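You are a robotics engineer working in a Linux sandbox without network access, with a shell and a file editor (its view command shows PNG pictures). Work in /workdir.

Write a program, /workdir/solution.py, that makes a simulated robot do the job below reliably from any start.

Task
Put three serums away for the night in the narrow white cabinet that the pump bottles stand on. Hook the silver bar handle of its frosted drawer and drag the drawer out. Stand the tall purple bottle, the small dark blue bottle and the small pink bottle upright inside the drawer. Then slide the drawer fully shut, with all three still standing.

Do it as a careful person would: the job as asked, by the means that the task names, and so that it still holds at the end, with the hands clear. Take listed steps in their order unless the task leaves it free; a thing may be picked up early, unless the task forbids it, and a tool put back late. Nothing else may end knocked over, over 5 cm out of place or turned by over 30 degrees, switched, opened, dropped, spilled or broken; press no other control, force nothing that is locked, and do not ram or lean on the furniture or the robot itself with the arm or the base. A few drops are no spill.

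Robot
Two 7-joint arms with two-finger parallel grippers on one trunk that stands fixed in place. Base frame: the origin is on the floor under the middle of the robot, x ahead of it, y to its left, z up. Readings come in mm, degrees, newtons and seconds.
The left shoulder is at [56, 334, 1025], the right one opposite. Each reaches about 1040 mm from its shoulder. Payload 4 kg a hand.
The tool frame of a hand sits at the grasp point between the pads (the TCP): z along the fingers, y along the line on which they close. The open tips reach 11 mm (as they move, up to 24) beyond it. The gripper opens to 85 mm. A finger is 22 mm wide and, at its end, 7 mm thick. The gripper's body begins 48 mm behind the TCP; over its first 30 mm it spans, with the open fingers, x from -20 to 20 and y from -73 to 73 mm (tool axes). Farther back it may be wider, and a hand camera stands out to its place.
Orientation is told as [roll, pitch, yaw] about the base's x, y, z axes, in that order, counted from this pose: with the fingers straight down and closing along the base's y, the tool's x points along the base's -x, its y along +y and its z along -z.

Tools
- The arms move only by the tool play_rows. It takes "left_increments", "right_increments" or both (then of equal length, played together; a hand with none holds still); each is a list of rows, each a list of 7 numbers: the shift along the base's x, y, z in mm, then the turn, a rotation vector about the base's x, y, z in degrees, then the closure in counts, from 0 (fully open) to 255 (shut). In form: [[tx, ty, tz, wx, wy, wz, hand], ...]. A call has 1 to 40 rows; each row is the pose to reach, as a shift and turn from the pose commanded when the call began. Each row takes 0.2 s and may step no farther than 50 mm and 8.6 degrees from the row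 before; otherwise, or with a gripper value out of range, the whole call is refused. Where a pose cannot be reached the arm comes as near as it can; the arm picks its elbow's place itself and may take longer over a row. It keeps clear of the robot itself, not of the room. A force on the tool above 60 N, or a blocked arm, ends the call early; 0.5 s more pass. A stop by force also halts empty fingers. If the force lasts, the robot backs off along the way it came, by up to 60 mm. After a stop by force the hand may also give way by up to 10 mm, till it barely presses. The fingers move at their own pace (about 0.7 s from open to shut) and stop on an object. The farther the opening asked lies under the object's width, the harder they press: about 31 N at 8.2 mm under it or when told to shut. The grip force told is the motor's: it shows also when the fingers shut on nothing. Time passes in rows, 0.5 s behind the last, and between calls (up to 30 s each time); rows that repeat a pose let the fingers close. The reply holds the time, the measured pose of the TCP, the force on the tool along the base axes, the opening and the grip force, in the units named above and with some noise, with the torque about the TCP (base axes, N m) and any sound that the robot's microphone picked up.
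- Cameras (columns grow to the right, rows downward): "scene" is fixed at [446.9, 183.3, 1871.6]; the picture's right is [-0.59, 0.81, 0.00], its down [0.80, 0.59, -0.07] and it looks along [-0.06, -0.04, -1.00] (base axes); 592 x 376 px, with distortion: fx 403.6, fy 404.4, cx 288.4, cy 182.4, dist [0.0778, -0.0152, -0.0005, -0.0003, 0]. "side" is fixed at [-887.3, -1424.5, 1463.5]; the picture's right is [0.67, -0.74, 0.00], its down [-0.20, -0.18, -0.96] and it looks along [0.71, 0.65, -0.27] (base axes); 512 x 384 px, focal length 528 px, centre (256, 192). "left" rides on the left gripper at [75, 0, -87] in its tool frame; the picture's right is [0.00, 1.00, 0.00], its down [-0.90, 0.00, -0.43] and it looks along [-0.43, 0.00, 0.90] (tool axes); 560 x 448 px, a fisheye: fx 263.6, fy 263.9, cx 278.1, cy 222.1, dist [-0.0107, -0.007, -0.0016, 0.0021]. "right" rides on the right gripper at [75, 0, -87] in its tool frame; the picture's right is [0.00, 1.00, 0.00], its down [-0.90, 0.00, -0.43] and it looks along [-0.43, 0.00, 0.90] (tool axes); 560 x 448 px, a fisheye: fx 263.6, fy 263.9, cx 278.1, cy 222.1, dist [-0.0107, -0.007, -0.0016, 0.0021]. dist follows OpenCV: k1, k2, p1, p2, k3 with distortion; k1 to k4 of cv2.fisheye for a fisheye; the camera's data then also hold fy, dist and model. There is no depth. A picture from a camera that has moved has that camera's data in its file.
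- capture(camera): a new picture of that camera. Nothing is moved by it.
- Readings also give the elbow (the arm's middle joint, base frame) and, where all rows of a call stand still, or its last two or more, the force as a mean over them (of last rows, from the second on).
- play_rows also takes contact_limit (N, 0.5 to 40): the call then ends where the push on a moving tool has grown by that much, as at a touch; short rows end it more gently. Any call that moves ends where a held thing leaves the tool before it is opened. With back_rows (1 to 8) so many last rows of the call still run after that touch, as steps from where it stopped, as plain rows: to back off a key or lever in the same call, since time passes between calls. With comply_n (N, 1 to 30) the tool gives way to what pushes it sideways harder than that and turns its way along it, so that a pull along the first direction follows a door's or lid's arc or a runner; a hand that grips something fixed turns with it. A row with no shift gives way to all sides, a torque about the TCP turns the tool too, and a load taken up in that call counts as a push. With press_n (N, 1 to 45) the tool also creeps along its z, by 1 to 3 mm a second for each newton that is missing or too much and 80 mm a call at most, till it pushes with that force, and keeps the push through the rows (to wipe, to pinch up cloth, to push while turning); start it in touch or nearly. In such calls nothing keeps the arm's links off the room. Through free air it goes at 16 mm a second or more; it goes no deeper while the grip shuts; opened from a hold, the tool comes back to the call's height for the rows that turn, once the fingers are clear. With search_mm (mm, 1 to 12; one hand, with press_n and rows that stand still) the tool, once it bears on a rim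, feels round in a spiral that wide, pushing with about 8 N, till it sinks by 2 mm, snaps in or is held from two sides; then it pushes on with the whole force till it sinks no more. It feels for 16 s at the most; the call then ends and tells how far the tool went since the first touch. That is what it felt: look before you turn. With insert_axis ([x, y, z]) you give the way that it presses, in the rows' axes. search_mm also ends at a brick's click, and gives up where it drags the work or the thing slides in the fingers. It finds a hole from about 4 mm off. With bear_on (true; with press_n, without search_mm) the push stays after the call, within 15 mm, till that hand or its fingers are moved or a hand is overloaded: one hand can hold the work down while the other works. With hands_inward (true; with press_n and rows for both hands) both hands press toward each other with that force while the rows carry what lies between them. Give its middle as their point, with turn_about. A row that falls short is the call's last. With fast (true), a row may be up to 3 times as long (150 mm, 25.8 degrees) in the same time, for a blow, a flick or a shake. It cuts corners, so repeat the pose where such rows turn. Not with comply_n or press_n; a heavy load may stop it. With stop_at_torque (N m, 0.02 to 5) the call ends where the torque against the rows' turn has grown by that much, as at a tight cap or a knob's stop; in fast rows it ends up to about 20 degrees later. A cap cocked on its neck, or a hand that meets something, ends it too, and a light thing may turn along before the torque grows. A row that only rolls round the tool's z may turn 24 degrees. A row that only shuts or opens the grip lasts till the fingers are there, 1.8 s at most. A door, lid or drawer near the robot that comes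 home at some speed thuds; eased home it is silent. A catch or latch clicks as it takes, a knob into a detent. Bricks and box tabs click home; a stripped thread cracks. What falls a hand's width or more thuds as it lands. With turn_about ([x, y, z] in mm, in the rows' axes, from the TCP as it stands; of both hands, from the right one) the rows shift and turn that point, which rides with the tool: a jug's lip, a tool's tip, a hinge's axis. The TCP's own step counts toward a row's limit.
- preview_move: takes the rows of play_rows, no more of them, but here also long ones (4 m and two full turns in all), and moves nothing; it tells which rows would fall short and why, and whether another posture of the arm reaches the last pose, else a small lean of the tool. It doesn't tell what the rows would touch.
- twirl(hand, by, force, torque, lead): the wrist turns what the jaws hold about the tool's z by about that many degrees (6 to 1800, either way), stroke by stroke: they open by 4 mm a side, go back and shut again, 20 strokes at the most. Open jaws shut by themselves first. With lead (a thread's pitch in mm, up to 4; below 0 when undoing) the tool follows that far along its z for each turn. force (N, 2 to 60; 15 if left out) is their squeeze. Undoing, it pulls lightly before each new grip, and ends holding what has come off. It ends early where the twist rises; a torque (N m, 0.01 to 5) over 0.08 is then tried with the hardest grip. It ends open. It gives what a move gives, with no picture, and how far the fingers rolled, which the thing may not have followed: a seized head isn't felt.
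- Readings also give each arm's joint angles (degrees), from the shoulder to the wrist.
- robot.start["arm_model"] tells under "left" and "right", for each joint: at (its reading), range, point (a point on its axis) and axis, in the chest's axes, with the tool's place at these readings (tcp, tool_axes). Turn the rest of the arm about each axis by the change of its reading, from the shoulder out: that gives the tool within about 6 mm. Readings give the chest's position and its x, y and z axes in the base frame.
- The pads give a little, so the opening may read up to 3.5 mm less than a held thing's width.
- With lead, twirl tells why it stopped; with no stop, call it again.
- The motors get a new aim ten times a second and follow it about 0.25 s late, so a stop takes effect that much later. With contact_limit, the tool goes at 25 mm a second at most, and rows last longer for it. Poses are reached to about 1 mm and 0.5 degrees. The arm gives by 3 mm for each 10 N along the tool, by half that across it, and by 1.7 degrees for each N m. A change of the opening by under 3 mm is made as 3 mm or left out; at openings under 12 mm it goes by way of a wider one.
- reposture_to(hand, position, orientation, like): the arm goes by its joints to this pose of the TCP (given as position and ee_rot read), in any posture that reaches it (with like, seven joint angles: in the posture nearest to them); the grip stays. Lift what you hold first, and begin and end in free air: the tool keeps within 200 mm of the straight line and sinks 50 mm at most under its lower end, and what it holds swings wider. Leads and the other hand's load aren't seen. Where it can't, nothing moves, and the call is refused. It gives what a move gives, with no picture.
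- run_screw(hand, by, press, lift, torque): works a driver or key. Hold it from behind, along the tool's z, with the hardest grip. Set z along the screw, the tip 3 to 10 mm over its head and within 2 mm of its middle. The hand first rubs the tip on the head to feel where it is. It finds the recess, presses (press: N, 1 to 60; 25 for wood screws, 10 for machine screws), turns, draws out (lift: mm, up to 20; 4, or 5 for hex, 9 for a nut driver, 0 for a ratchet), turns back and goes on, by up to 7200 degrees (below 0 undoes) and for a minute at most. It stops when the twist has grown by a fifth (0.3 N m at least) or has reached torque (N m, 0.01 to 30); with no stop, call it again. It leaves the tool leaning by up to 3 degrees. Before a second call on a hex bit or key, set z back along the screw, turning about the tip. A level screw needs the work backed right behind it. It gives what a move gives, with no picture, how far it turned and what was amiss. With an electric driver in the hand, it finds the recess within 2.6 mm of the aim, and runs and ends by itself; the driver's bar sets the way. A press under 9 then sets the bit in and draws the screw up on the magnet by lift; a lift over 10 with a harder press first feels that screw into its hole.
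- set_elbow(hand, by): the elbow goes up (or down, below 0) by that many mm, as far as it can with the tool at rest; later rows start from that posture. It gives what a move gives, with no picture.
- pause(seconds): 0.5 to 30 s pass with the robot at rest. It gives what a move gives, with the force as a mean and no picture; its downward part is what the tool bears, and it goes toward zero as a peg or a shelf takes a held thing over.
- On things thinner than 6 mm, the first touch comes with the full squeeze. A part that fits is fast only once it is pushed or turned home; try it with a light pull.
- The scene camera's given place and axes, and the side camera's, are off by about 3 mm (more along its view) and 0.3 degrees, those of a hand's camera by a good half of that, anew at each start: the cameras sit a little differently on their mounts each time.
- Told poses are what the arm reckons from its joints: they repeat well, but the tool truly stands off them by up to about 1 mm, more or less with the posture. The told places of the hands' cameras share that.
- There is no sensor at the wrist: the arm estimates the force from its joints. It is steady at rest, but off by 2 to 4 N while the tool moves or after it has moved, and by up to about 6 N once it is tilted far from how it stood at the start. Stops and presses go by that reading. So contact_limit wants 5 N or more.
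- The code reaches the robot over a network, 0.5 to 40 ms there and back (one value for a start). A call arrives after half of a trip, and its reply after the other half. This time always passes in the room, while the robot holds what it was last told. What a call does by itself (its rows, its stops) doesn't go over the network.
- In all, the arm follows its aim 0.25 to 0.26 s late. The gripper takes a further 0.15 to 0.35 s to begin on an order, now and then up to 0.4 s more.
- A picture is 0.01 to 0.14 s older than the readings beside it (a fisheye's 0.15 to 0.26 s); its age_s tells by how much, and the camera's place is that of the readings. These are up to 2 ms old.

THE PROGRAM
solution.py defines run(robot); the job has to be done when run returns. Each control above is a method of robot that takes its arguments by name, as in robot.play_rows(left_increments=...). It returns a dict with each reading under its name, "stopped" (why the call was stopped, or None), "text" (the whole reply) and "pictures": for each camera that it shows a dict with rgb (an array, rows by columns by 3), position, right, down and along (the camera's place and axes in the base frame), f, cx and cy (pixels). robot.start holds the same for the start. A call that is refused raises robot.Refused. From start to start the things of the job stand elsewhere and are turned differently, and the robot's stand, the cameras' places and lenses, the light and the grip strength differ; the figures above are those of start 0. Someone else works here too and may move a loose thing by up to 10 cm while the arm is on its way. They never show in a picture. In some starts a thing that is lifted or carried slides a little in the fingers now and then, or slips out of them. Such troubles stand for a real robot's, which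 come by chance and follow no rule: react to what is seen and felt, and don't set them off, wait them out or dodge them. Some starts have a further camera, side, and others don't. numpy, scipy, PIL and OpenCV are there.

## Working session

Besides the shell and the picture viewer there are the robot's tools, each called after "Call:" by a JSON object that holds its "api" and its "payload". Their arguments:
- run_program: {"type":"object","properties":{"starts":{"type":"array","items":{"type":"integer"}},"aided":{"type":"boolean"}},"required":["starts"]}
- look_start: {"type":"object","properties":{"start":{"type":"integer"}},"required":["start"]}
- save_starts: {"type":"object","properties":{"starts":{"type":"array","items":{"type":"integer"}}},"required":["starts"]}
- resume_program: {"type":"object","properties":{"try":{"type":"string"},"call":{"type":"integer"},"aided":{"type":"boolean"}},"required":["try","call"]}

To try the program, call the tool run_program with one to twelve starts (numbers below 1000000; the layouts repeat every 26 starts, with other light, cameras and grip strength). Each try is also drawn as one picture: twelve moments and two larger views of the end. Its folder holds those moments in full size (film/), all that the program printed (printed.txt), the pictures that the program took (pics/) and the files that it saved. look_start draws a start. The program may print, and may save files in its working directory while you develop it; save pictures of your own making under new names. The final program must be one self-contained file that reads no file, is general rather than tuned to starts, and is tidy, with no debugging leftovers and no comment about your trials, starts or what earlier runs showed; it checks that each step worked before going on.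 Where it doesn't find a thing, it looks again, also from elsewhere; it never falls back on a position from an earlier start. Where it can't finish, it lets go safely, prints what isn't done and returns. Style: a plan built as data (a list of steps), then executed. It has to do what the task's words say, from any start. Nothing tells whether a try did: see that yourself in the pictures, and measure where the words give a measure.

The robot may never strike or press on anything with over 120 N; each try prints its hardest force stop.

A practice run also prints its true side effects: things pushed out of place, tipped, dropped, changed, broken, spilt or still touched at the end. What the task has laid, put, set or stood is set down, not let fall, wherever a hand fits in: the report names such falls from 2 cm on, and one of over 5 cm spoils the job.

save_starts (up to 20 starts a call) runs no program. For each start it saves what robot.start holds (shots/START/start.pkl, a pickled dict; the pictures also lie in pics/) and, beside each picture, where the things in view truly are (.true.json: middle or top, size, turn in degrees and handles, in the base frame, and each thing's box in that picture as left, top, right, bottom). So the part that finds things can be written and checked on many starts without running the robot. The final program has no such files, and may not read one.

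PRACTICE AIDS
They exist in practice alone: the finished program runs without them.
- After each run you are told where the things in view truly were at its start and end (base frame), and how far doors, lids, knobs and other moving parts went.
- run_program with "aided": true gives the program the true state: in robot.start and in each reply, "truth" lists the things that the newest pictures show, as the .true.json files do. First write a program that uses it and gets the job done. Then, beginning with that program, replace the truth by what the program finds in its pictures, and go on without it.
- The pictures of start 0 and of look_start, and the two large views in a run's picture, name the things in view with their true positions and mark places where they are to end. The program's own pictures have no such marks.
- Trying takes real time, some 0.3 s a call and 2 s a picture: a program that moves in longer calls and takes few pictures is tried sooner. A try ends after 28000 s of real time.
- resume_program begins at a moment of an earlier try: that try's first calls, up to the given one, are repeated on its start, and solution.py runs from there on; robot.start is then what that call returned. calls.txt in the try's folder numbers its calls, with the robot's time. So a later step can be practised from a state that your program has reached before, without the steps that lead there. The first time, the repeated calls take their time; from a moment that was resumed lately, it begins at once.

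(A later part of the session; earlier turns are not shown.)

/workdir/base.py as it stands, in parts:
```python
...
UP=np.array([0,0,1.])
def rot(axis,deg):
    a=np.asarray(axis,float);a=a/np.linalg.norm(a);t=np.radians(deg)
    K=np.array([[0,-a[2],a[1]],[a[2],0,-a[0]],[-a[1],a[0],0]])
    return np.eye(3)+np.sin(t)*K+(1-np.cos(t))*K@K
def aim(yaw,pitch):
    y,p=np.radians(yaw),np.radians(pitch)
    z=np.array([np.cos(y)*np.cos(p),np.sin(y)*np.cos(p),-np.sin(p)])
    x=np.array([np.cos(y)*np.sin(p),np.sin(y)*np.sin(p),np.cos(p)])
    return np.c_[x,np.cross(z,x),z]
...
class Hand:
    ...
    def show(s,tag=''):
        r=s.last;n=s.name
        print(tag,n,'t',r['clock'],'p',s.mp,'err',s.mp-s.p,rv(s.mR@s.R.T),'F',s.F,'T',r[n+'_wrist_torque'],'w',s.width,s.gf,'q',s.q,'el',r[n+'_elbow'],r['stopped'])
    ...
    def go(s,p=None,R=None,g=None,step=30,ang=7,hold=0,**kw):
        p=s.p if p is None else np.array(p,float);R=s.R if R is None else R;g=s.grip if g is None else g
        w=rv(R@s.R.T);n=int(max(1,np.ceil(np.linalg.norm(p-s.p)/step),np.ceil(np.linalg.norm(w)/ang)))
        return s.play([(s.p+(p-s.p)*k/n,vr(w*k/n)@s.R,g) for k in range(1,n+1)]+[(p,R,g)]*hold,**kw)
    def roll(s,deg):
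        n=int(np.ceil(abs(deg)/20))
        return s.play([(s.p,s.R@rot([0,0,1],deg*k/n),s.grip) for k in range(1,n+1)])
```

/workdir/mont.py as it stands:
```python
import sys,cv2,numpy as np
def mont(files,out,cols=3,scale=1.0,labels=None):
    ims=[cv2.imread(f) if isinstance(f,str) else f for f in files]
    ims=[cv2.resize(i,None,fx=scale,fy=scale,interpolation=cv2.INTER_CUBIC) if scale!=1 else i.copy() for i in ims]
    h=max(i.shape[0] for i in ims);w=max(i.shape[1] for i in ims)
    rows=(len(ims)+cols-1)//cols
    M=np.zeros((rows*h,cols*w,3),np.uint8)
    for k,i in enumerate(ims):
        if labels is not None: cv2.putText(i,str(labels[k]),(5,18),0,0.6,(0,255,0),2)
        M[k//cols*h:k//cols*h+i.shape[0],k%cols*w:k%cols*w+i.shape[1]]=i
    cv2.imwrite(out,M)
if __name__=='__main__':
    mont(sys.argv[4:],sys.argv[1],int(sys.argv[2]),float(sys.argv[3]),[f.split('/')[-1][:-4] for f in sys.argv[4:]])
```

View /workdir/tmp/a.png

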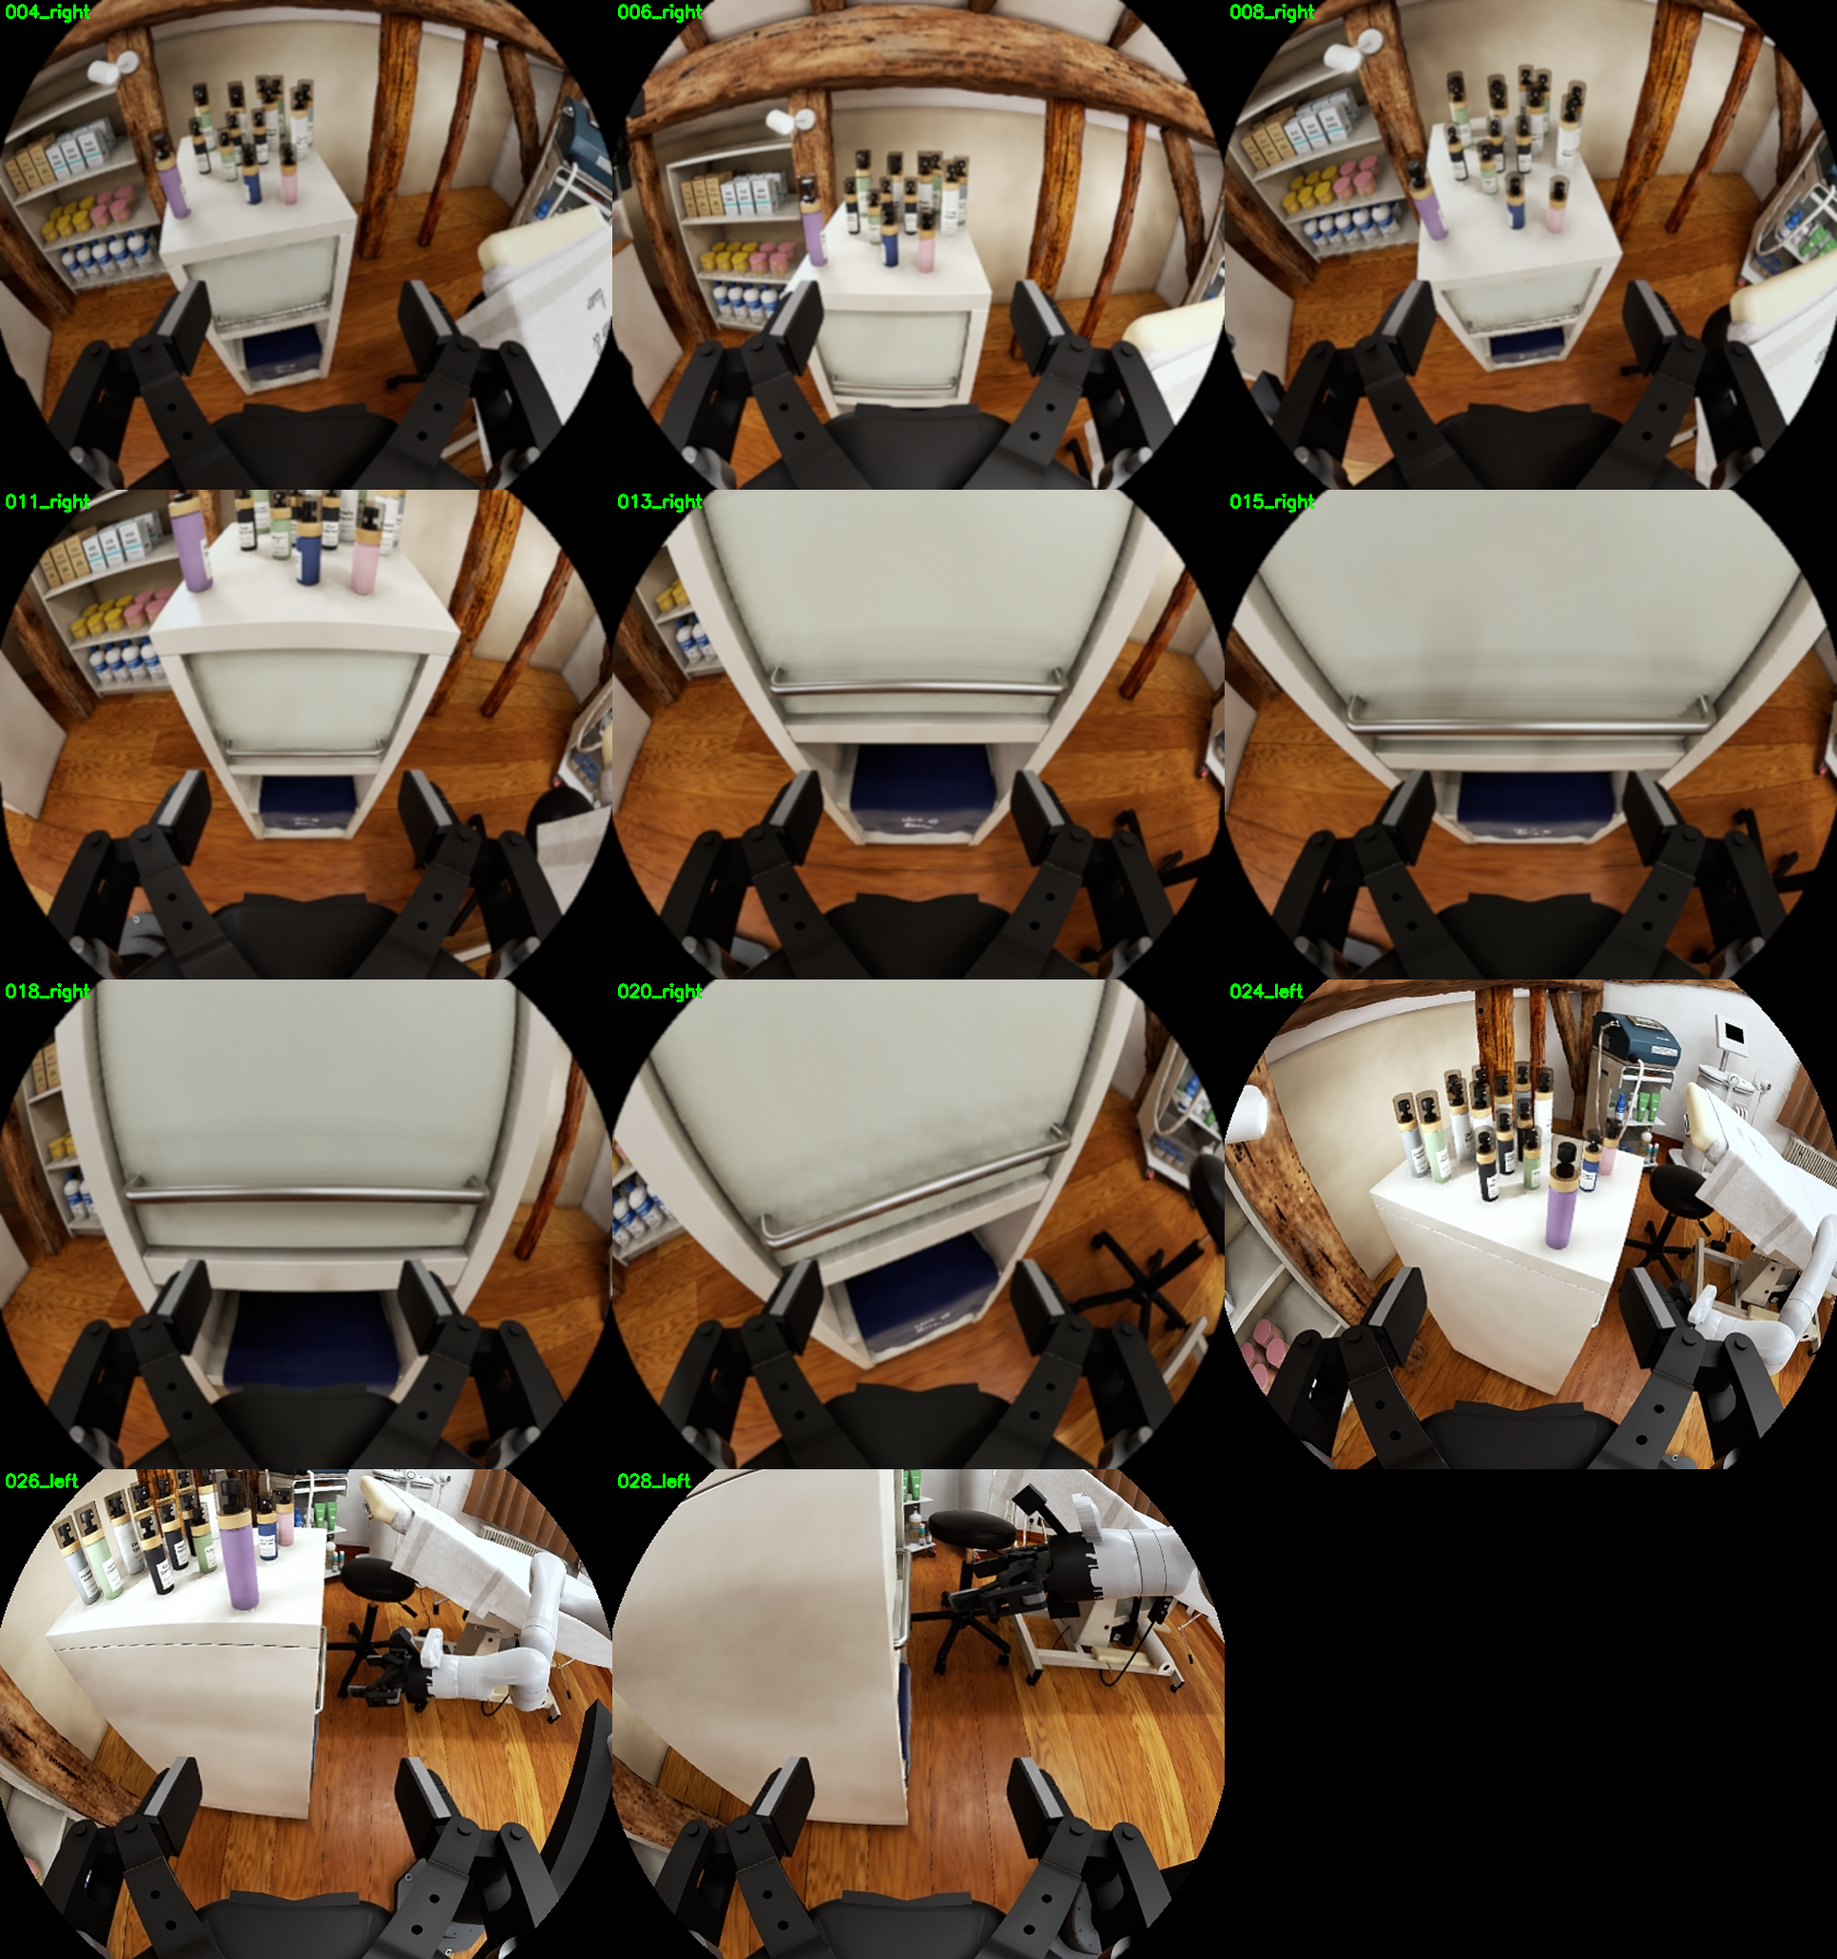

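View /workdir/runs/003_start4/film.png

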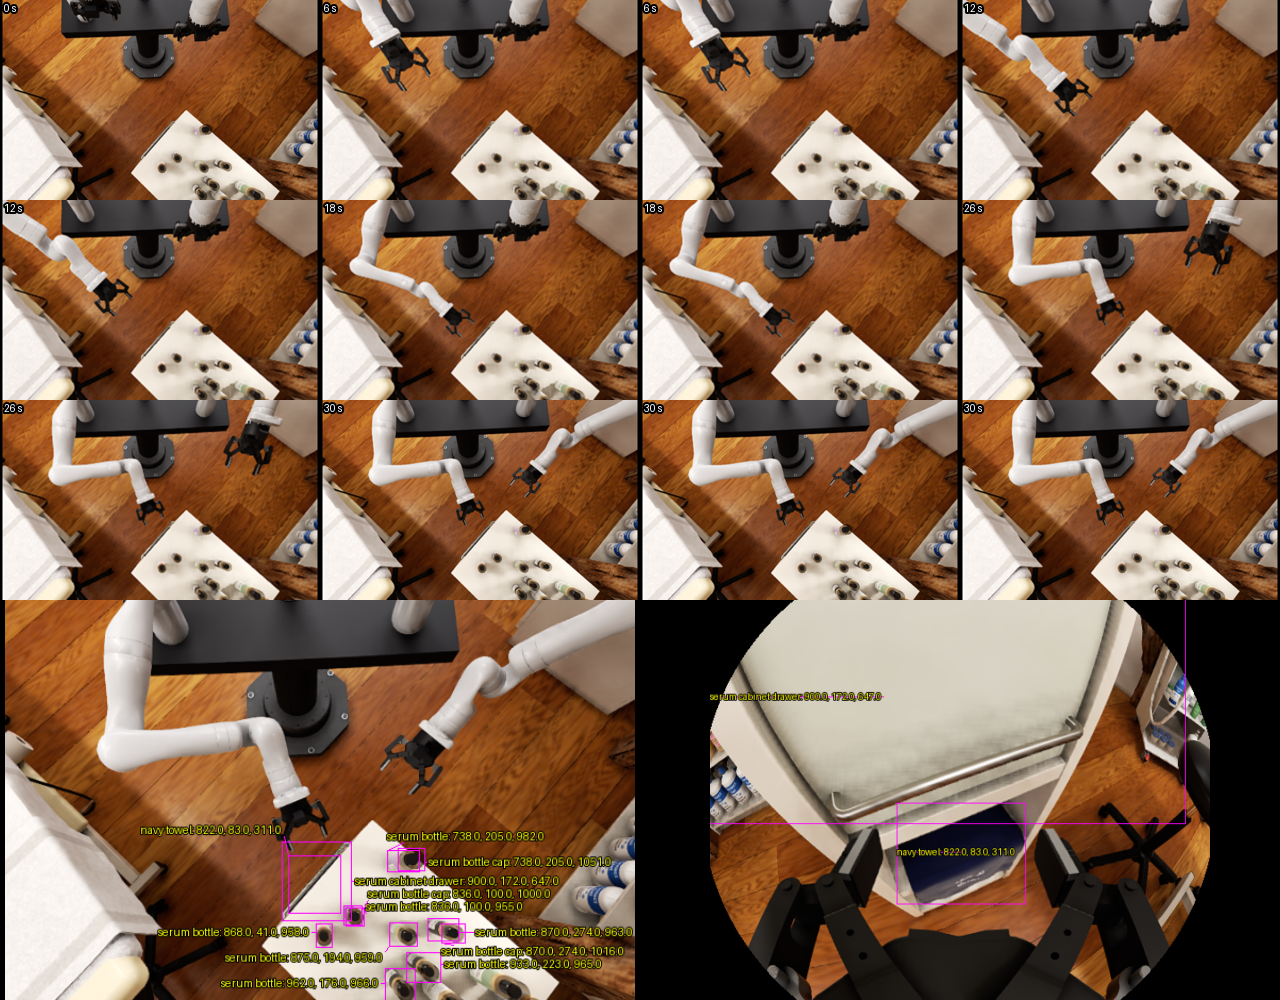

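```bash
cd /workdir; cat > cam.py <<'E'
import numpy as np,cv2,json,pickle
def load(png):
    c=json.load(open(png[:-4]+'.json'));c['rgb']=cv2.imread(png)[:,:,::-1].copy();return c
def project(c,P):
    P=np.asarray(P,float);M=np.array([c['right'],c['down'],c['along']],float)
    X=(P-np.array(c['position']))@M.T
    x,y,z=X[...,0],X[...,1],X[...,2];k=c.get('dist');fy=c.get('fy',c['f'])
    if c.get('model')=='fisheye':
        r=np.hypot(x,y)+1e-9;t=np.arctan2(r,z);t2=t*t
        s=t*(1+t2*(k[0]+t2*(k[1]+t2*(k[2]+t2*k[3]))))/r;a,b=x*s,y*s
    else:
        a,b=x/z,y/z
        if k is not None:
            r2=np.minimum(a*a+b*b,2);s=1+r2*(k[0]+r2*(k[1]+r2*k[4]))
            a,b=a*s+2*k[2]*a*b+k[3]*(r2+2*a*a),b*s+k[2]*(r2+2*b*b)+2*k[3]*a*b
    return np.stack([c['cx']+c['f']*a,c['cy']+fy*b],-1)
def ray(c,px):
    px=np.asarray(px,float).reshape(-1,1,2);K=np.array([[c['f'],0,c['cx']],[0,c.get('fy',c['f']),c['cy']],[0,0,1]])
    if c.get('model')=='fisheye': n=cv2.fisheye.undistortPoints(px,K,np.array(c['dist'],float))
    else: n=cv2.undistortPoints(px,K,np.array(c.get('dist',[0]*5),float))
    d=np.c_[n[:,0],np.ones(len(n))]@np.array([c['right'],c['down'],c['along']])
    return d/np.linalg.norm(d,axis=1)[:,None]
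def rectify(c,o,e1,e2,r1,r2,res=1.0,grid=50):
    s=np.arange(r1[0],r1[1],res*np.sign(r1[1]-r1[0]));t=np.arange(r2[0],r2[1],res*np.sign(r2[1]-r2[0]))
    P=np.array(o)+s[None,:,None]*np.array(e1)+t[:,None,None]*np.array(e2)
    m=project(c,P).astype(np.float32)
    im=cv2.remap(np.ascontiguousarray(c['rgb'][:,:,::-1]),m[...,0],m[...,1],cv2.INTER_CUBIC)
    if grid:
        for g in range(-1500,1500,grid):
            i=np.argmin(abs(s-g))
            if abs(s[i]-g)<res: im[::3,i]=(0,0,255);cv2.putText(im,str(g),(i+2,12),0,0.4,(255,0,0))
            i=np.argmin(abs(t-g))
            if abs(t[i]-g)<res: im[i,::3]=(0,0,255);cv2.putText(im,str(g),(2,i-2),0,0.4,(255,0,0))
    return im
A=np.array([1,1,0])/2**.5;B=np.array([-1,1,0])/2**.5;Z=np.array([0,0,1.])
def tri(cs,pxs):
    M=np.zeros((3,3));v=np.zeros(3)
    for c,p in zip(cs,pxs):
        d=ray(c,p)[0];N=np.eye(3)-np.outer(d,d);M+=N;v+=N@np.array(c['position'])
    X=np.linalg.solve(M,v);return X,[np.round(project(c,X)-p,1) for c,p in zip(cs,pxs)]
E
python3 -c "
from cam import *;from mont import mont
o=np.array([760,32,0.]);d='runs/003_start4/pics/'
ims=[rectify(load(d+f+'.png'),o+Z*900,B,A,(220,-220),(650,-50),0.8) for f in ('008_right','024_left','000_scene','011_right')]
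mont(ims,'tmp/a.png',4)
ims=[rectify(load(d+f+'.png'),o+A*a,B,Z,(200,-200),(920,540),0.6,20) for f,a in (('011_right',15),('013_right',0),('018_right',0),('013_right',15),('018_right',15),('020_right',0))]
mont(ims,'tmp/b.png',3)
"
```

```text
(no output)
```

View /workdir/tmp/a.png

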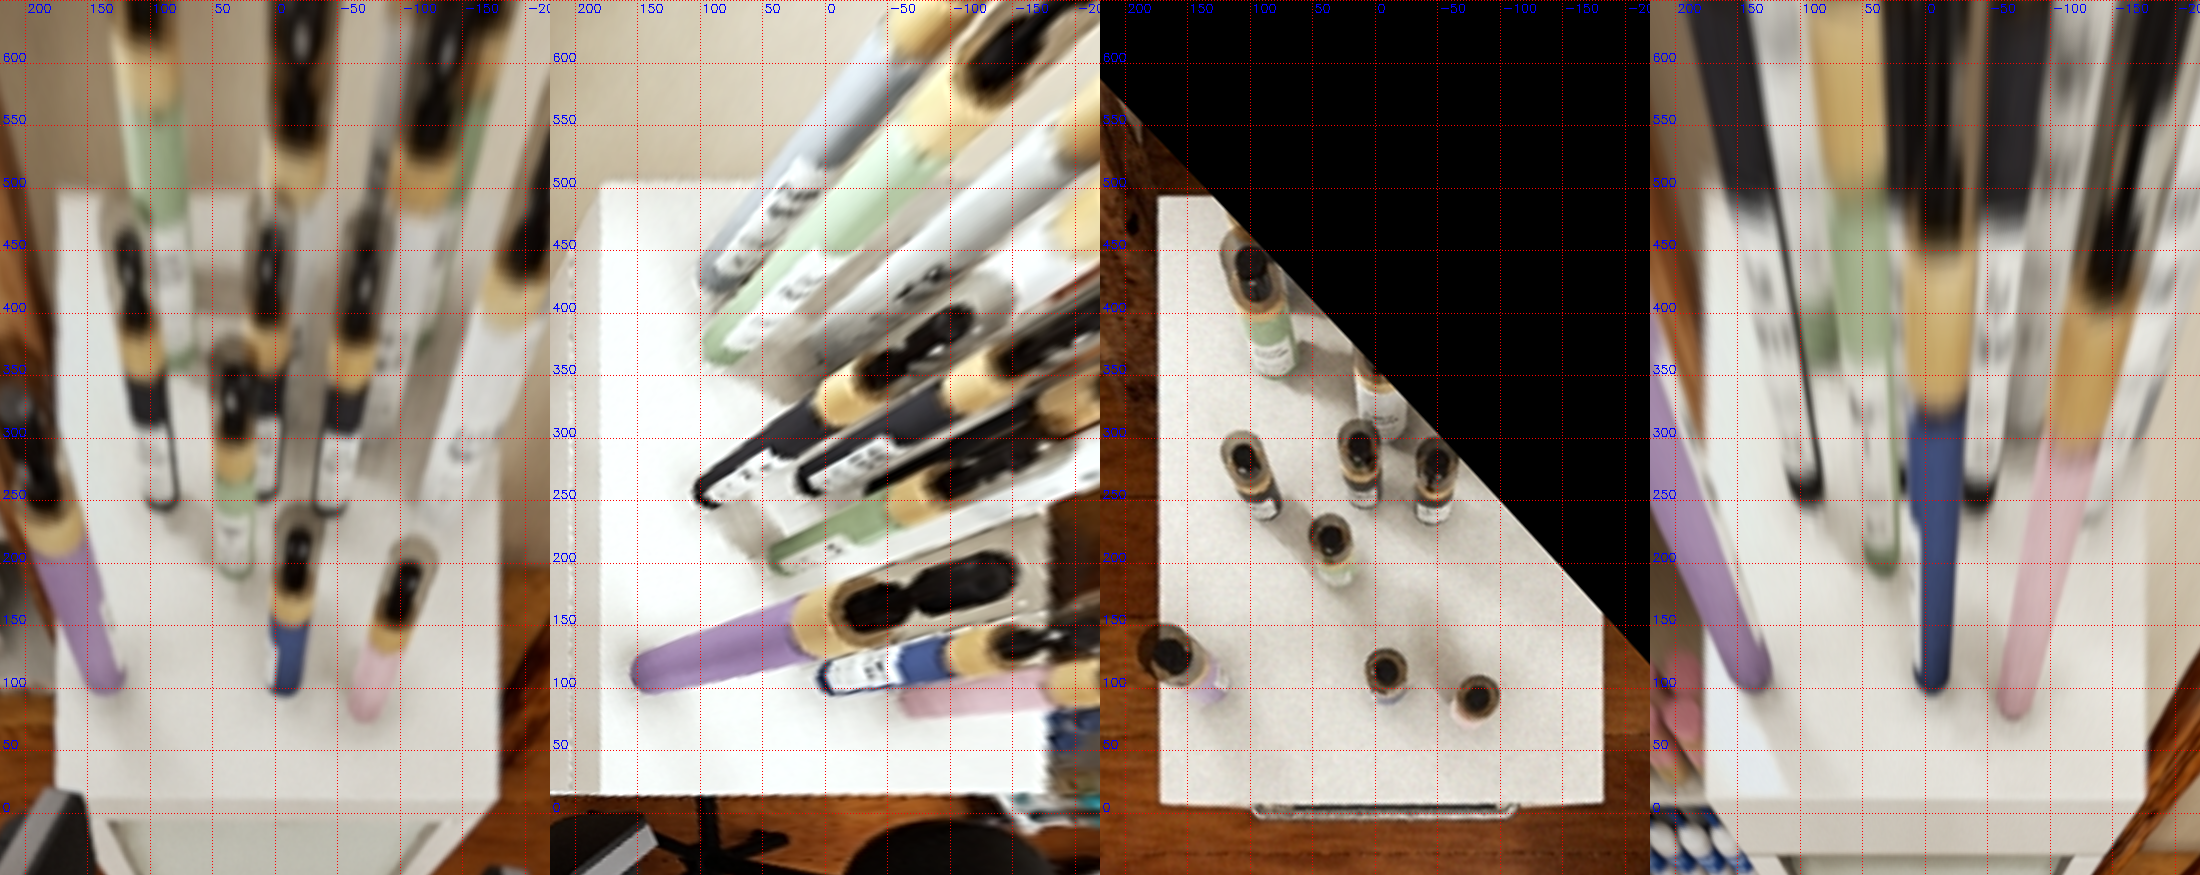

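View /workdir/tmp/b.png

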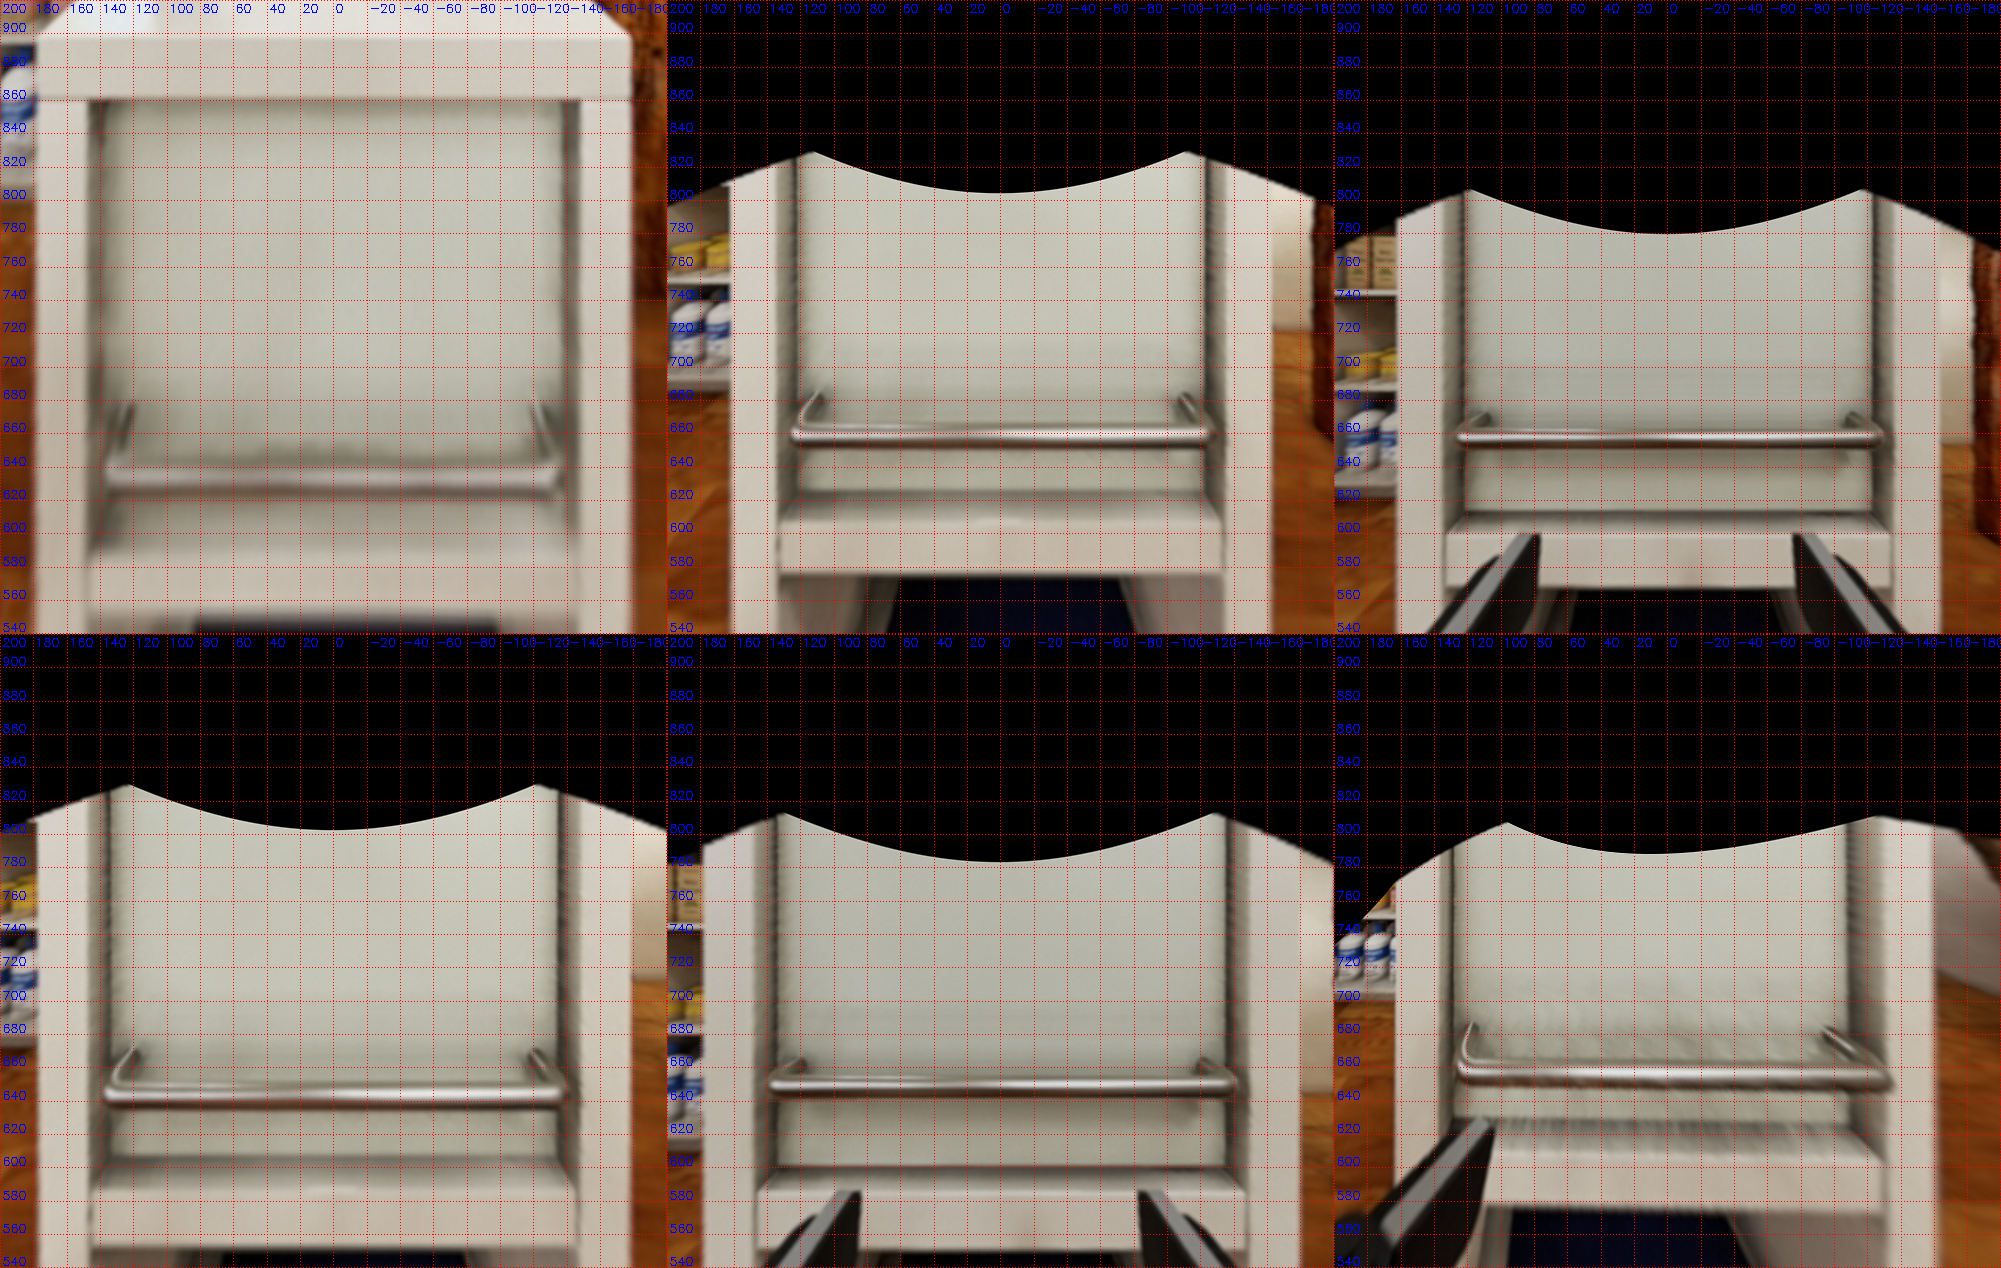

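```bash
cd /workdir; cat > ex.py <<'E'
def run(robot):
    L,Rr=Hand(robot,'left'),Hand(robot,'right')
    log=[]
    def cap(c,tag=''):
        r=robot.capture(camera=c);log.append(r);print('CAP',len(log),c,tag,[t['now'] for t in r['truth'] if 'now' in t]);pickle.dump(log,open('log.pkl','wb'));return r
    d=[t for t in robot.start['truth'] if 'handles' in t][0];h=np.array(d['handles'][0])
    u=np.array([-1,-1,0])/2**.5;v=np.array([-1,1,0])/2**.5
    L.roll(150*np.sign(L.q[6]));L.show('roll')
    L.go([540,330,1130],aim(-20,20));L.show()
    L.go([540,270,900],aim(-45,30));L.show()
    L.go([540,230,680],aim(-45,15));L.show()
    r=Rr.roll(150);Rr.show('roll')
    Rr.go([560,-170,1130],aim(30,40));Rr.show()
    G=aim(45,50)@rot([0,0,1],90)
    Rr.go(h+u*150+UP*200,G,g=170);Rr.show()
    Rr.go(h-G[:,2]*60,G);Rr.show();cap('right');cap('left')
    Rr.go(h-G[:,2]*8,G,step=5,contact_limit=10);Rr.show();cap('right');cap('left')
    Rr.go(g=255,hold=3);Rr.show();cap('right');cap('left')
    Rr.go(Rr.p+u*20,step=2,hold=2);Rr.show();cap('left')
    Rr.go(Rr.p+u*130,step=10,hold=2);Rr.show();cap('left')
    L.go([500,250,900],aim(-45,30));L.show()
    Rr.go(Rr.p+u*150,step=10,hold=2);Rr.show();cap('left')
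    Rr.go(Rr.p+u*45,step=4,contact_limit=12);Rr.show();cap('left');cap('scene');cap('side')
    c=h+u*150
    L.go(c+v*200+UP*300,aim(-45,35));L.show();cap('left')
    L.go(c+v*80+UP*250,aim(-45,60));L.show();cap('left')
    L.go(c+v*260+UP*60,aim(-45,10));L.show();cap('left')
    L.go(c+v*240+u*80+UP*160,aim(-25,25));L.show();cap('left')
E
cat base.py ex.py > solution.py
```

```text
(no output)
```

Call:
{"api": "run_program", "payload": {"starts": [4], "aided": true}}

```text
start 4: the program ran to its end; ended at 43 s after 35 calls; force stops 0; side effects: serum cabinet drawer is still touched; picture: runs/004_start4/film.png
truly, at the start (base frame, mm): serum cabinet drawer middle [900.0, 172.0, 647.0], slid to 0.0 (shut 0.0, open 330.0); serum bottle middle [738.0, 205.0, 982.0], turned 66.0 degrees; serum bottle middle [836.0, 100.0, 955.0], turned -135.0 degrees; serum bottle middle [868.0, 41.0, 958.0], turned 128.0 degrees; serum bottle cap middle [738.0, 205.0, 1051.0], turned 66.0 degrees; serum bottle cap middle [836.0, 100.0, 1000.0], turned -135.0 degrees
truly, at the end (base frame, mm): serum cabinet drawer middle [667.0, -62.0, 647.0], slid to 330.0 (shut 0.0, open 330.0); serum bottle middle [738.0, 205.0, 982.0], turned 66.0 degrees; serum cabinet drawer inside top [697.0, -31.0, 603.0], turned -45.0 degrees; serum bottle middle [836.0, 100.0, 955.0], turned -135.0 degrees; serum bottle middle [868.0, 41.0, 958.0], turned 128.0 degrees; hydra serum box middle [689.0, 4.0, 693.0], turned -48.0 degrees; calm serum box middle [732.0, -39.0, 693.0], turned -43.0 degrees; daily toner box middle [774.0, -82.0, 693.0], turned -46.0 degrees; firming serum box middle [646.0, 45.0, 693.0], turned -42.0 degrees; hydra serum box middle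 [749.0, 63.0, 693.0], turned -47.0 degrees; calm serum box middle [791.0, 21.0, 693.0], turned -48.0 degrees; daily toner box middle [834.0, -20.0, 693.0], turned -47.0 degrees; firming serum box middle [708.0, 107.0, 693.0], turned -45.0 degrees; backrest release lever middle [778.0, -526.0, 608.0], turned to -0.0 degrees (shut 0.0, open 25.0)
truly, parts that move: serum cabinet drawer slides from 0 (shut) to 330 (open) mm: 0 at the start, 0 to 330 on the way, 330 at the end; backrest release lever turns from 0 (shut) to 25 (open) degrees: -0 at the start, -0 to -0 on the way, -0 at the end
5] [ 0.  -0.3  0.2] F [ 2.6 -0.9  0.9] T [0.2, 0.35, 0.2] w 11.8 33.0 q [  17.5   66.1   22.   123.1 -133.4   59.2   77.2] el [429.8, -219.0, 1192.9] None
CAP 9 left  [299.9]
STOP clock: 37.3
left_position: [387.5, 112.4, 970.2]
left_ee_rot: [-2.3, 3.8, -89.4]
left_ft_force: [-0.9, -0.3, -0.3]
left_wrist_torque: [0.12, -0.23, -0.01]
left_gripper_width: 85.1
left_grasp_force: 0.0
left_joint angles: [-7.3, 67.0, -108.9, 97.0, 61.1, 107.9, 171.5]
left_elbow: [440.0, 391.9, 1194.9]
right_position: [523.3, -205.2, 661.7]
right_ee_rot: [-40.4, 0.2, 135.2]
right_ft_force: [2.3, 0.9, 1.4]
right_wrist_torque: [-0.29, 0.2, -0.29]
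right_gripper_width: 11.8
right_grasp_force: 32.9
right_joint angles: [15.1, 67.2, 23.4, 126.8, -132.5, 63.9, 81.2]
right_elbow: [437.0, -234.9, 1186.2]
right joints allow a turn about the tool's z of: [330.0, -150.0]
chest position: [0.3, 0.1, 1024.7]
chest axes: [[1.0, 0.0, 0.0], [0.0, 1.0, 0.0], [0.0, 0.0, 1.0]]
stopped in row 11 (right hand): the force on the tool changed by as much as was asked; the commanded pose now lies on the row's line, as far along as the tool got
 right t 37.3 p [ 523.3 -205.2  661.7] err [0. 0. 0.] [0. 0. 0.] F [2.3 0.9 1.4] T [-0.29, 0.2, -0.29] w 11.8 32.9 q [  15.1   67.2   23.4  126.8 -132.5   63.9   81.2] el [437.0, -234.9, 1186.2] stopped in row 11 (right hand): the force on the tool changed by as much as was asked; the commanded pose now lies on the row's line, as far along as the tool got
CAP 10 left  [330.0]
CAP 11 scene  [330.0]
CAP 12 side  [330.0]
 left t 39.0 p [ 395.1  -27.  1011.3] err [-117.4  -94.4   56.3] [-18.8  59.  127.9] F [-2.7  0.1  2.1] T [-0.02, -0.36, -0.02] w 85.1 0.1 q [  17.3   66.7 -104.8   67.7   67.   117.7  175.5] el [431.1, 227.9, 1197.0] None
CAP 13 left  [330.0]
 left t 39.7 p [ 395.   -28.1 1010.1] err [-202.4  -10.6  105.1] [ -6.4  30.2 135. ] F [-0.4  0.6  1.2] T [-0.09, -0.05, 0.0] w 85.1 0.2 q [  17.3   66.8 -104.6   67.7   66.9  117.5  175. ] el [431.1, 227.9, 1197.0] None
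CAP 14 left  [330.0]
 left t 41.8 p [300.6  68.1 867.6] err [-169.5  -41.7  152.6] [-63.4  95.8  80.4] F [-1.1 -1.7  1.6] T [0.42, -0.07, 0.04] w 85.1 0.1 q [  -1.5   64.1 -100.9  145.2   95.3   81.5  119.6] el [435.0, 352.9, 1213.9] None
CAP 15 left  [330.0]
 left t 43.4 p [257.8  -3.7 968.4] err [-169.9  -42.8  153.4] [-70.   58.  107.1] F [ 0.2 -1.4  0.9] T [0.39, 0.06, -0.18] w 85.1 0.2 q [  12.8   51.8 -101.9  112.2   64.    89.2  120.4] el [382.2, 270.1, 1289.9] None
CAP 16 left  [330.0, -0.0]
```

```bash
cd /workdir; d=runs/004_start4; grep -E "^ ?(left|right|roll|CAP)[ ]" $d/printed.txt | cut -c1-230; python3 mont.py tmp/a.png 4 0.9 $(ls $d/pics/*.png | tail -n +5); python3 -c "
import pickle
l=pickle.load(open('$d/log.pkl','rb'))
seen={}
for r in l[9:]:
    for t in r['truth']: seen[(t['name'],str(t.get('centre',t.get('top'))))]=t
for t in seen.values(): print(t)
"
```

```text
roll left t 2.1 p [ 427.   172.  1145.1] err [-0.2  0.  -0.5] [-0.3 -0.  80.3] F [ 1.  -1.3  1.6] T [0.22, 0.28, 0.03] w 85.1 0.0 q [ -17.8   49.3 -112.9   73.9   52.2  117.5  175.3] el [355.1, 440.1, 1304.0] None
 left t 2.8 p [ 430.2  177.7 1143.1] err [-109.8 -152.3   13.1] [-62.2  58.6 107.2] F [-2.4 -1.5  1.9] T [0.15, -0.27, -0.16] w 85.1 0.0 q [ -18.7   49.9 -115.5   76.6   55.1  117.5  175.4] el [357.1, 445.9, 1300.3] None
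 left t 4.7 p [427.7 131.5 969.7] err [-112.3 -138.5   69.7] [-25.   66.1 123.3] F [-0.6 -0.8 -1.3] T [0.1, -0.07, 0.06] w 85.1 0.0 q [  -7.3   73.9 -115.5   92.6   68.3  117.3  175.2] el [457.9, 395.8, 1147.0] None
 left t 6.8 p [427.2  91.6 750. ] err [-112.8 -138.4   70. ] [-45.7  87.2 102.8] F [-0.4 -0.8  0.5] T [0.11, 0.11, 0.04] w 85.1 0.2 q [-11.9  89.2 -92.7 117.5  97.5  87.9 163.6] el [469.0, 429.1, 1037.0] None
roll right t 9.9 p [ 348.  -142.4 1166.2] err [-0.2  0.1  0.2] [-0.1  0.3 -0.1] F [-1.2 -0.9  2.2] T [0.3, -0.17, 0.08] w 85.1 0.1 q [36.7  4.3  4.3 80.  -0.3 96.  -2.6] el [88.9, -315.2, 1444.1] None
 right t 12.4 p [ 560.  -170.4 1129.8] err [ 0.  -0.4 -0.2] [ 0.1 -0.1  0.1] F [1.  0.9 1.1] T [-0.22, 0.1, -0.24] w 85.1 0.1 q [ 24.9   0.3  17.4 111.6 -41.8  26.4  53.6] el [65.8, -333.2, 1446.1] None
 right t 15.3 p [654.2 -73.9 854.3] err [ 0.3  0.2 -0.7] [ 0.1  0.1 -0. ] F [-1.  -0.3  0.3] T [0.1, -0.09, -0.16] w 28.9 0.1 q [ 19.1  41.2   7.6 101.7 -88.7  23.9  20.6] el [324.1, -244.1, 1341.1] None
 right t 17.2 p [732.6   5.2 700.9] err [-0.1  0.5 -0.1] [-0.   0.   0.2] F [-1.9  0.3  0.1] T [0.07, -0.33, -0.17] w 28.9 0.0 q [ 22.6  66.2   4.9  78.7 -98.6  19.2  25.6] el [418.0, -186.9, 1194.0] None
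CAP 1 right  [0.0]
CAP 2 left  [0.0]
 right t 19.9 p [755.3  27.5 662.5] err [-1.1 -0.9  1.4] [ 0.  -0.1  0.2] F [-6.6 -3.3  5.4] T [-0.03, -0.12, -0.12] w 28.9 0.1 q [ 23.9  73.1   5.5  69.3 -92.9  18.6  17.7] el [429.8, -172.2, 1146.8] None
CAP 3 right  [-0.0]
CAP 4 left  [-0.0]
 right t 21.8 p [756.8  28.4 661.4] err [0.4 0.  0.3] [ 0.  -0.1  0.2] F [ 0.9 -2.2  2.2] T [0.09, -0.19, 0.06] w 11.8 32.6 q [ 24.   73.3   5.6  68.8 -92.6  18.6  17.2] el [431.0, -171.1, 1145.1] None
CAP 5 right  [0.1]
CAP 6 left  [0.1]
 right t 24.8 p [745.7  17.4 661.6] err [3.5 3.2 0.5] [ 0.3 -0.6  0.2] F [7.8 4.7 1.7] T [-0.05, 0.05, -0.09] w 11.8 32.8 q [  22.8   72.     4.2   73.2 -102.4   18.5   29. ] el [431.1, -180.1, 1154.1] None
CAP 7 left  [15.7]
 right t 28.3 p [651.  -77.5 661.5] err [0.7 0.2 0.4] [ 0.  -0.3  0.2] F [1.8 0.6 0.7] T [0.26, -0.04, -0.13] w 11.8 33.6 q [  23.7   65.9   14.9  100.3 -129.5   37.4   58.8] el [413.9, -179.9, 1194.9] None
CAP 8 left  [149.8]
 left t 30.6 p [387.3 112.4 970.7] err [-112.7 -137.6   70.7] [-25.1  66.3 123.4] F [-1.6 -1.2 -0.7] T [0.27, -0.3, -0.06] w 85.1 0.1 q [  -7.3   67.  -109.    97.    61.   107.9  171.5] el [440.0, 391.9, 1194.9] None
 right t 34.5 p [ 544.5 -183.9  661.6] err [ 0.3 -0.1  0.5] [ 0.  -0.3  0.2] F [ 2.6 -0.9  0.9] T [0.2, 0.35, 0.2] w 11.8 33.0 q [  17.5   66.1   22.   123.1 -133.4   59.2   77.2] el [429.8, -219.0, 1192.9] None
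CAP 9 left  [299.9]
right joints allow a turn about the tool's z of: [330.0, -150.0]
 right t 37.3 p [ 523.3 -205.2  661.7] err [0. 0. 0.] [0. 0. 0.] F [2.3 0.9 1.4] T [-0.29, 0.2, -0.29] w 11.8 32.9 q [  15.1   67.2   23.4  126.8 -132.5   63.9   81.2] el [437.0, -234.9, 1186.2] stopped in row 11 (right hand): the
CAP 10 left  [330.0]
CAP 11 scene  [330.0]
CAP 12 side  [330.0]
 left t 39.0 p [ 395.1  -27.  1011.3] err [-117.4  -94.4   56.3] [-18.8  59.  127.9] F [-2.7  0.1  2.1] T [-0.02, -0.36, -0.02] w 85.1 0.1 q [  17.3   66.7 -104.8   67.7   67.   117.7  175.5] el [431.1, 227.9, 1197.0] None
CAP 13 left  [330.0]
 left t 39.7 p [ 395.   -28.1 1010.1] err [-202.4  -10.6  105.1] [ -6.4  30.2 135. ] F [-0.4  0.6  1.2] T [-0.09, -0.05, 0.0] w 85.1 0.2 q [  17.3   66.8 -104.6   67.7   66.9  117.5  175. ] el [431.1, 227.9, 1197.0] None
CAP 14 left  [330.0]
 left t 41.8 p [300.6  68.1 867.6] err [-169.5  -41.7  152.6] [-63.4  95.8  80.4] F [-1.1 -1.7  1.6] T [0.42, -0.07, 0.04] w 85.1 0.1 q [  -1.5   64.1 -100.9  145.2   95.3   81.5  119.6] el [435.0, 352.9, 1213.9] None
CAP 15 left  [330.0]
 left t 43.4 p [257.8  -3.7 968.4] err [-169.9  -42.8  153.4] [-70.   58.  107.1] F [ 0.2 -1.4  0.9] T [0.39, 0.06, -0.18] w 85.1 0.2 q [  12.8   51.8 -101.9  112.2   64.    89.2  120.4] el [382.2, 270.1, 1289.9] None
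CAP 16 left  [330.0, -0.0]
{'name': 'serum cabinet drawer', 'centre': [667.0, -62.0, 647.0], 'handles': [[527.0, -202.0, 655.0]], 'moves': 'slides', 'axis': [-0.71, -0.71, 0.0], 'now': 330.0, 'shut_open': [0.0, 330.0]}
{'name': 'serum bottle', 'centre': [738.0, 205.0, 982.0], 'size': [37.0, 37.0, 164.0], 'yaw': 66.0, 'tilt': 0, 'foot_top_z': [900.0, 1064.0]}
{'name': 'serum cabinet drawer inside', 'top': [697.0, -31.0, 603.0], 'size': [240.0, 380.0], 'yaw': -45.0}
{'name': 'serum bottle', 'centre': [836.0, 100.0, 955.0], 'size': [30.0, 30.0, 109.0], 'yaw': -135.0, 'tilt': 0, 'foot_top_z': [900.0, 1009.0]}
{'name': 'serum bottle', 'centre': [868.0, 41.0, 958.0], 'size': [30.0, 30.0, 116.0], 'yaw': 128.0, 'tilt': 0, 'foot_top_z': [900.0, 1016.0]}
{'name': 'hydra serum box', 'centre': [689.0, 4.0, 693.0], 'size': [45.0, 45.0, 180.0], 'yaw': -48.0, 'tilt': 0, 'foot_top_z': [603.0, 783.0]}
{'name': 'calm serum box', 'centre': [732.0, -39.0, 693.0], 'size': [45.0, 45.0, 180.0], 'yaw': -43.0, 'tilt': 0, 'foot_top_z': [603.0, 783.0]}
{'name': 'daily toner box', 'centre': [774.0, -82.0, 693.0], 'size': [45.0, 45.0, 180.0], 'yaw': -46.0, 'tilt': 0, 'foot_top_z': [603.0, 783.0]}
{'name': 'firming serum box', 'centre': [646.0, 45.0, 693.0], 'size': [45.0, 45.0, 180.0], 'yaw': -42.0, 'tilt': 0, 'foot_top_z': [603.0, 783.0]}
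{'name': 'hydra serum box', 'centre': [749.0, 63.0, 693.0], 'size': [45.0, 45.0, 180.0], 'yaw': -47.0, 'tilt': 0, 'foot_top_z': [603.0, 783.0]}
{'name': 'calm serum box', 'centre': [791.0, 21.0, 693.0], 'size': [45.0, 45.0, 180.0], 'yaw': -48.0, 'tilt': 0, 'foot_top_z': [603.0, 783.0]}
{'name': 'daily toner box', 'centre': [834.0, -20.0, 693.0], 'size': [45.0, 45.0, 180.0], 'yaw': -47.0, 'tilt': 0, 'foot_top_z': [603.0, 783.0]}
{'name': 'firming serum box', 'centre': [708.0, 107.0, 693.0], 'size': [45.0, 45.0, 180.0], 'yaw': -45.0, 'tilt': 0, 'foot_top_z': [603.0, 783.0]}
{'name': 'serum bottle cap', 'centre': [738.0, 205.0, 1051.0], 'size': [37.0, 37.0, 48.0], 'yaw': 66.0, 'tilt': 0, 'foot_top_z': [1027.0, 1075.0]}
{'name': 'backrest release lever', 'centre': [778.0, -526.0, 608.0], 'handles': [[767.0, -527.0, 580.0]], 'moves': 'turns', 'axis': [0.71, -0.71, 0.0], 'pivot': [834.0, -523.0, 740.0], 'now': -0.0, 'shut_open': [0.0, 25.0]}
```

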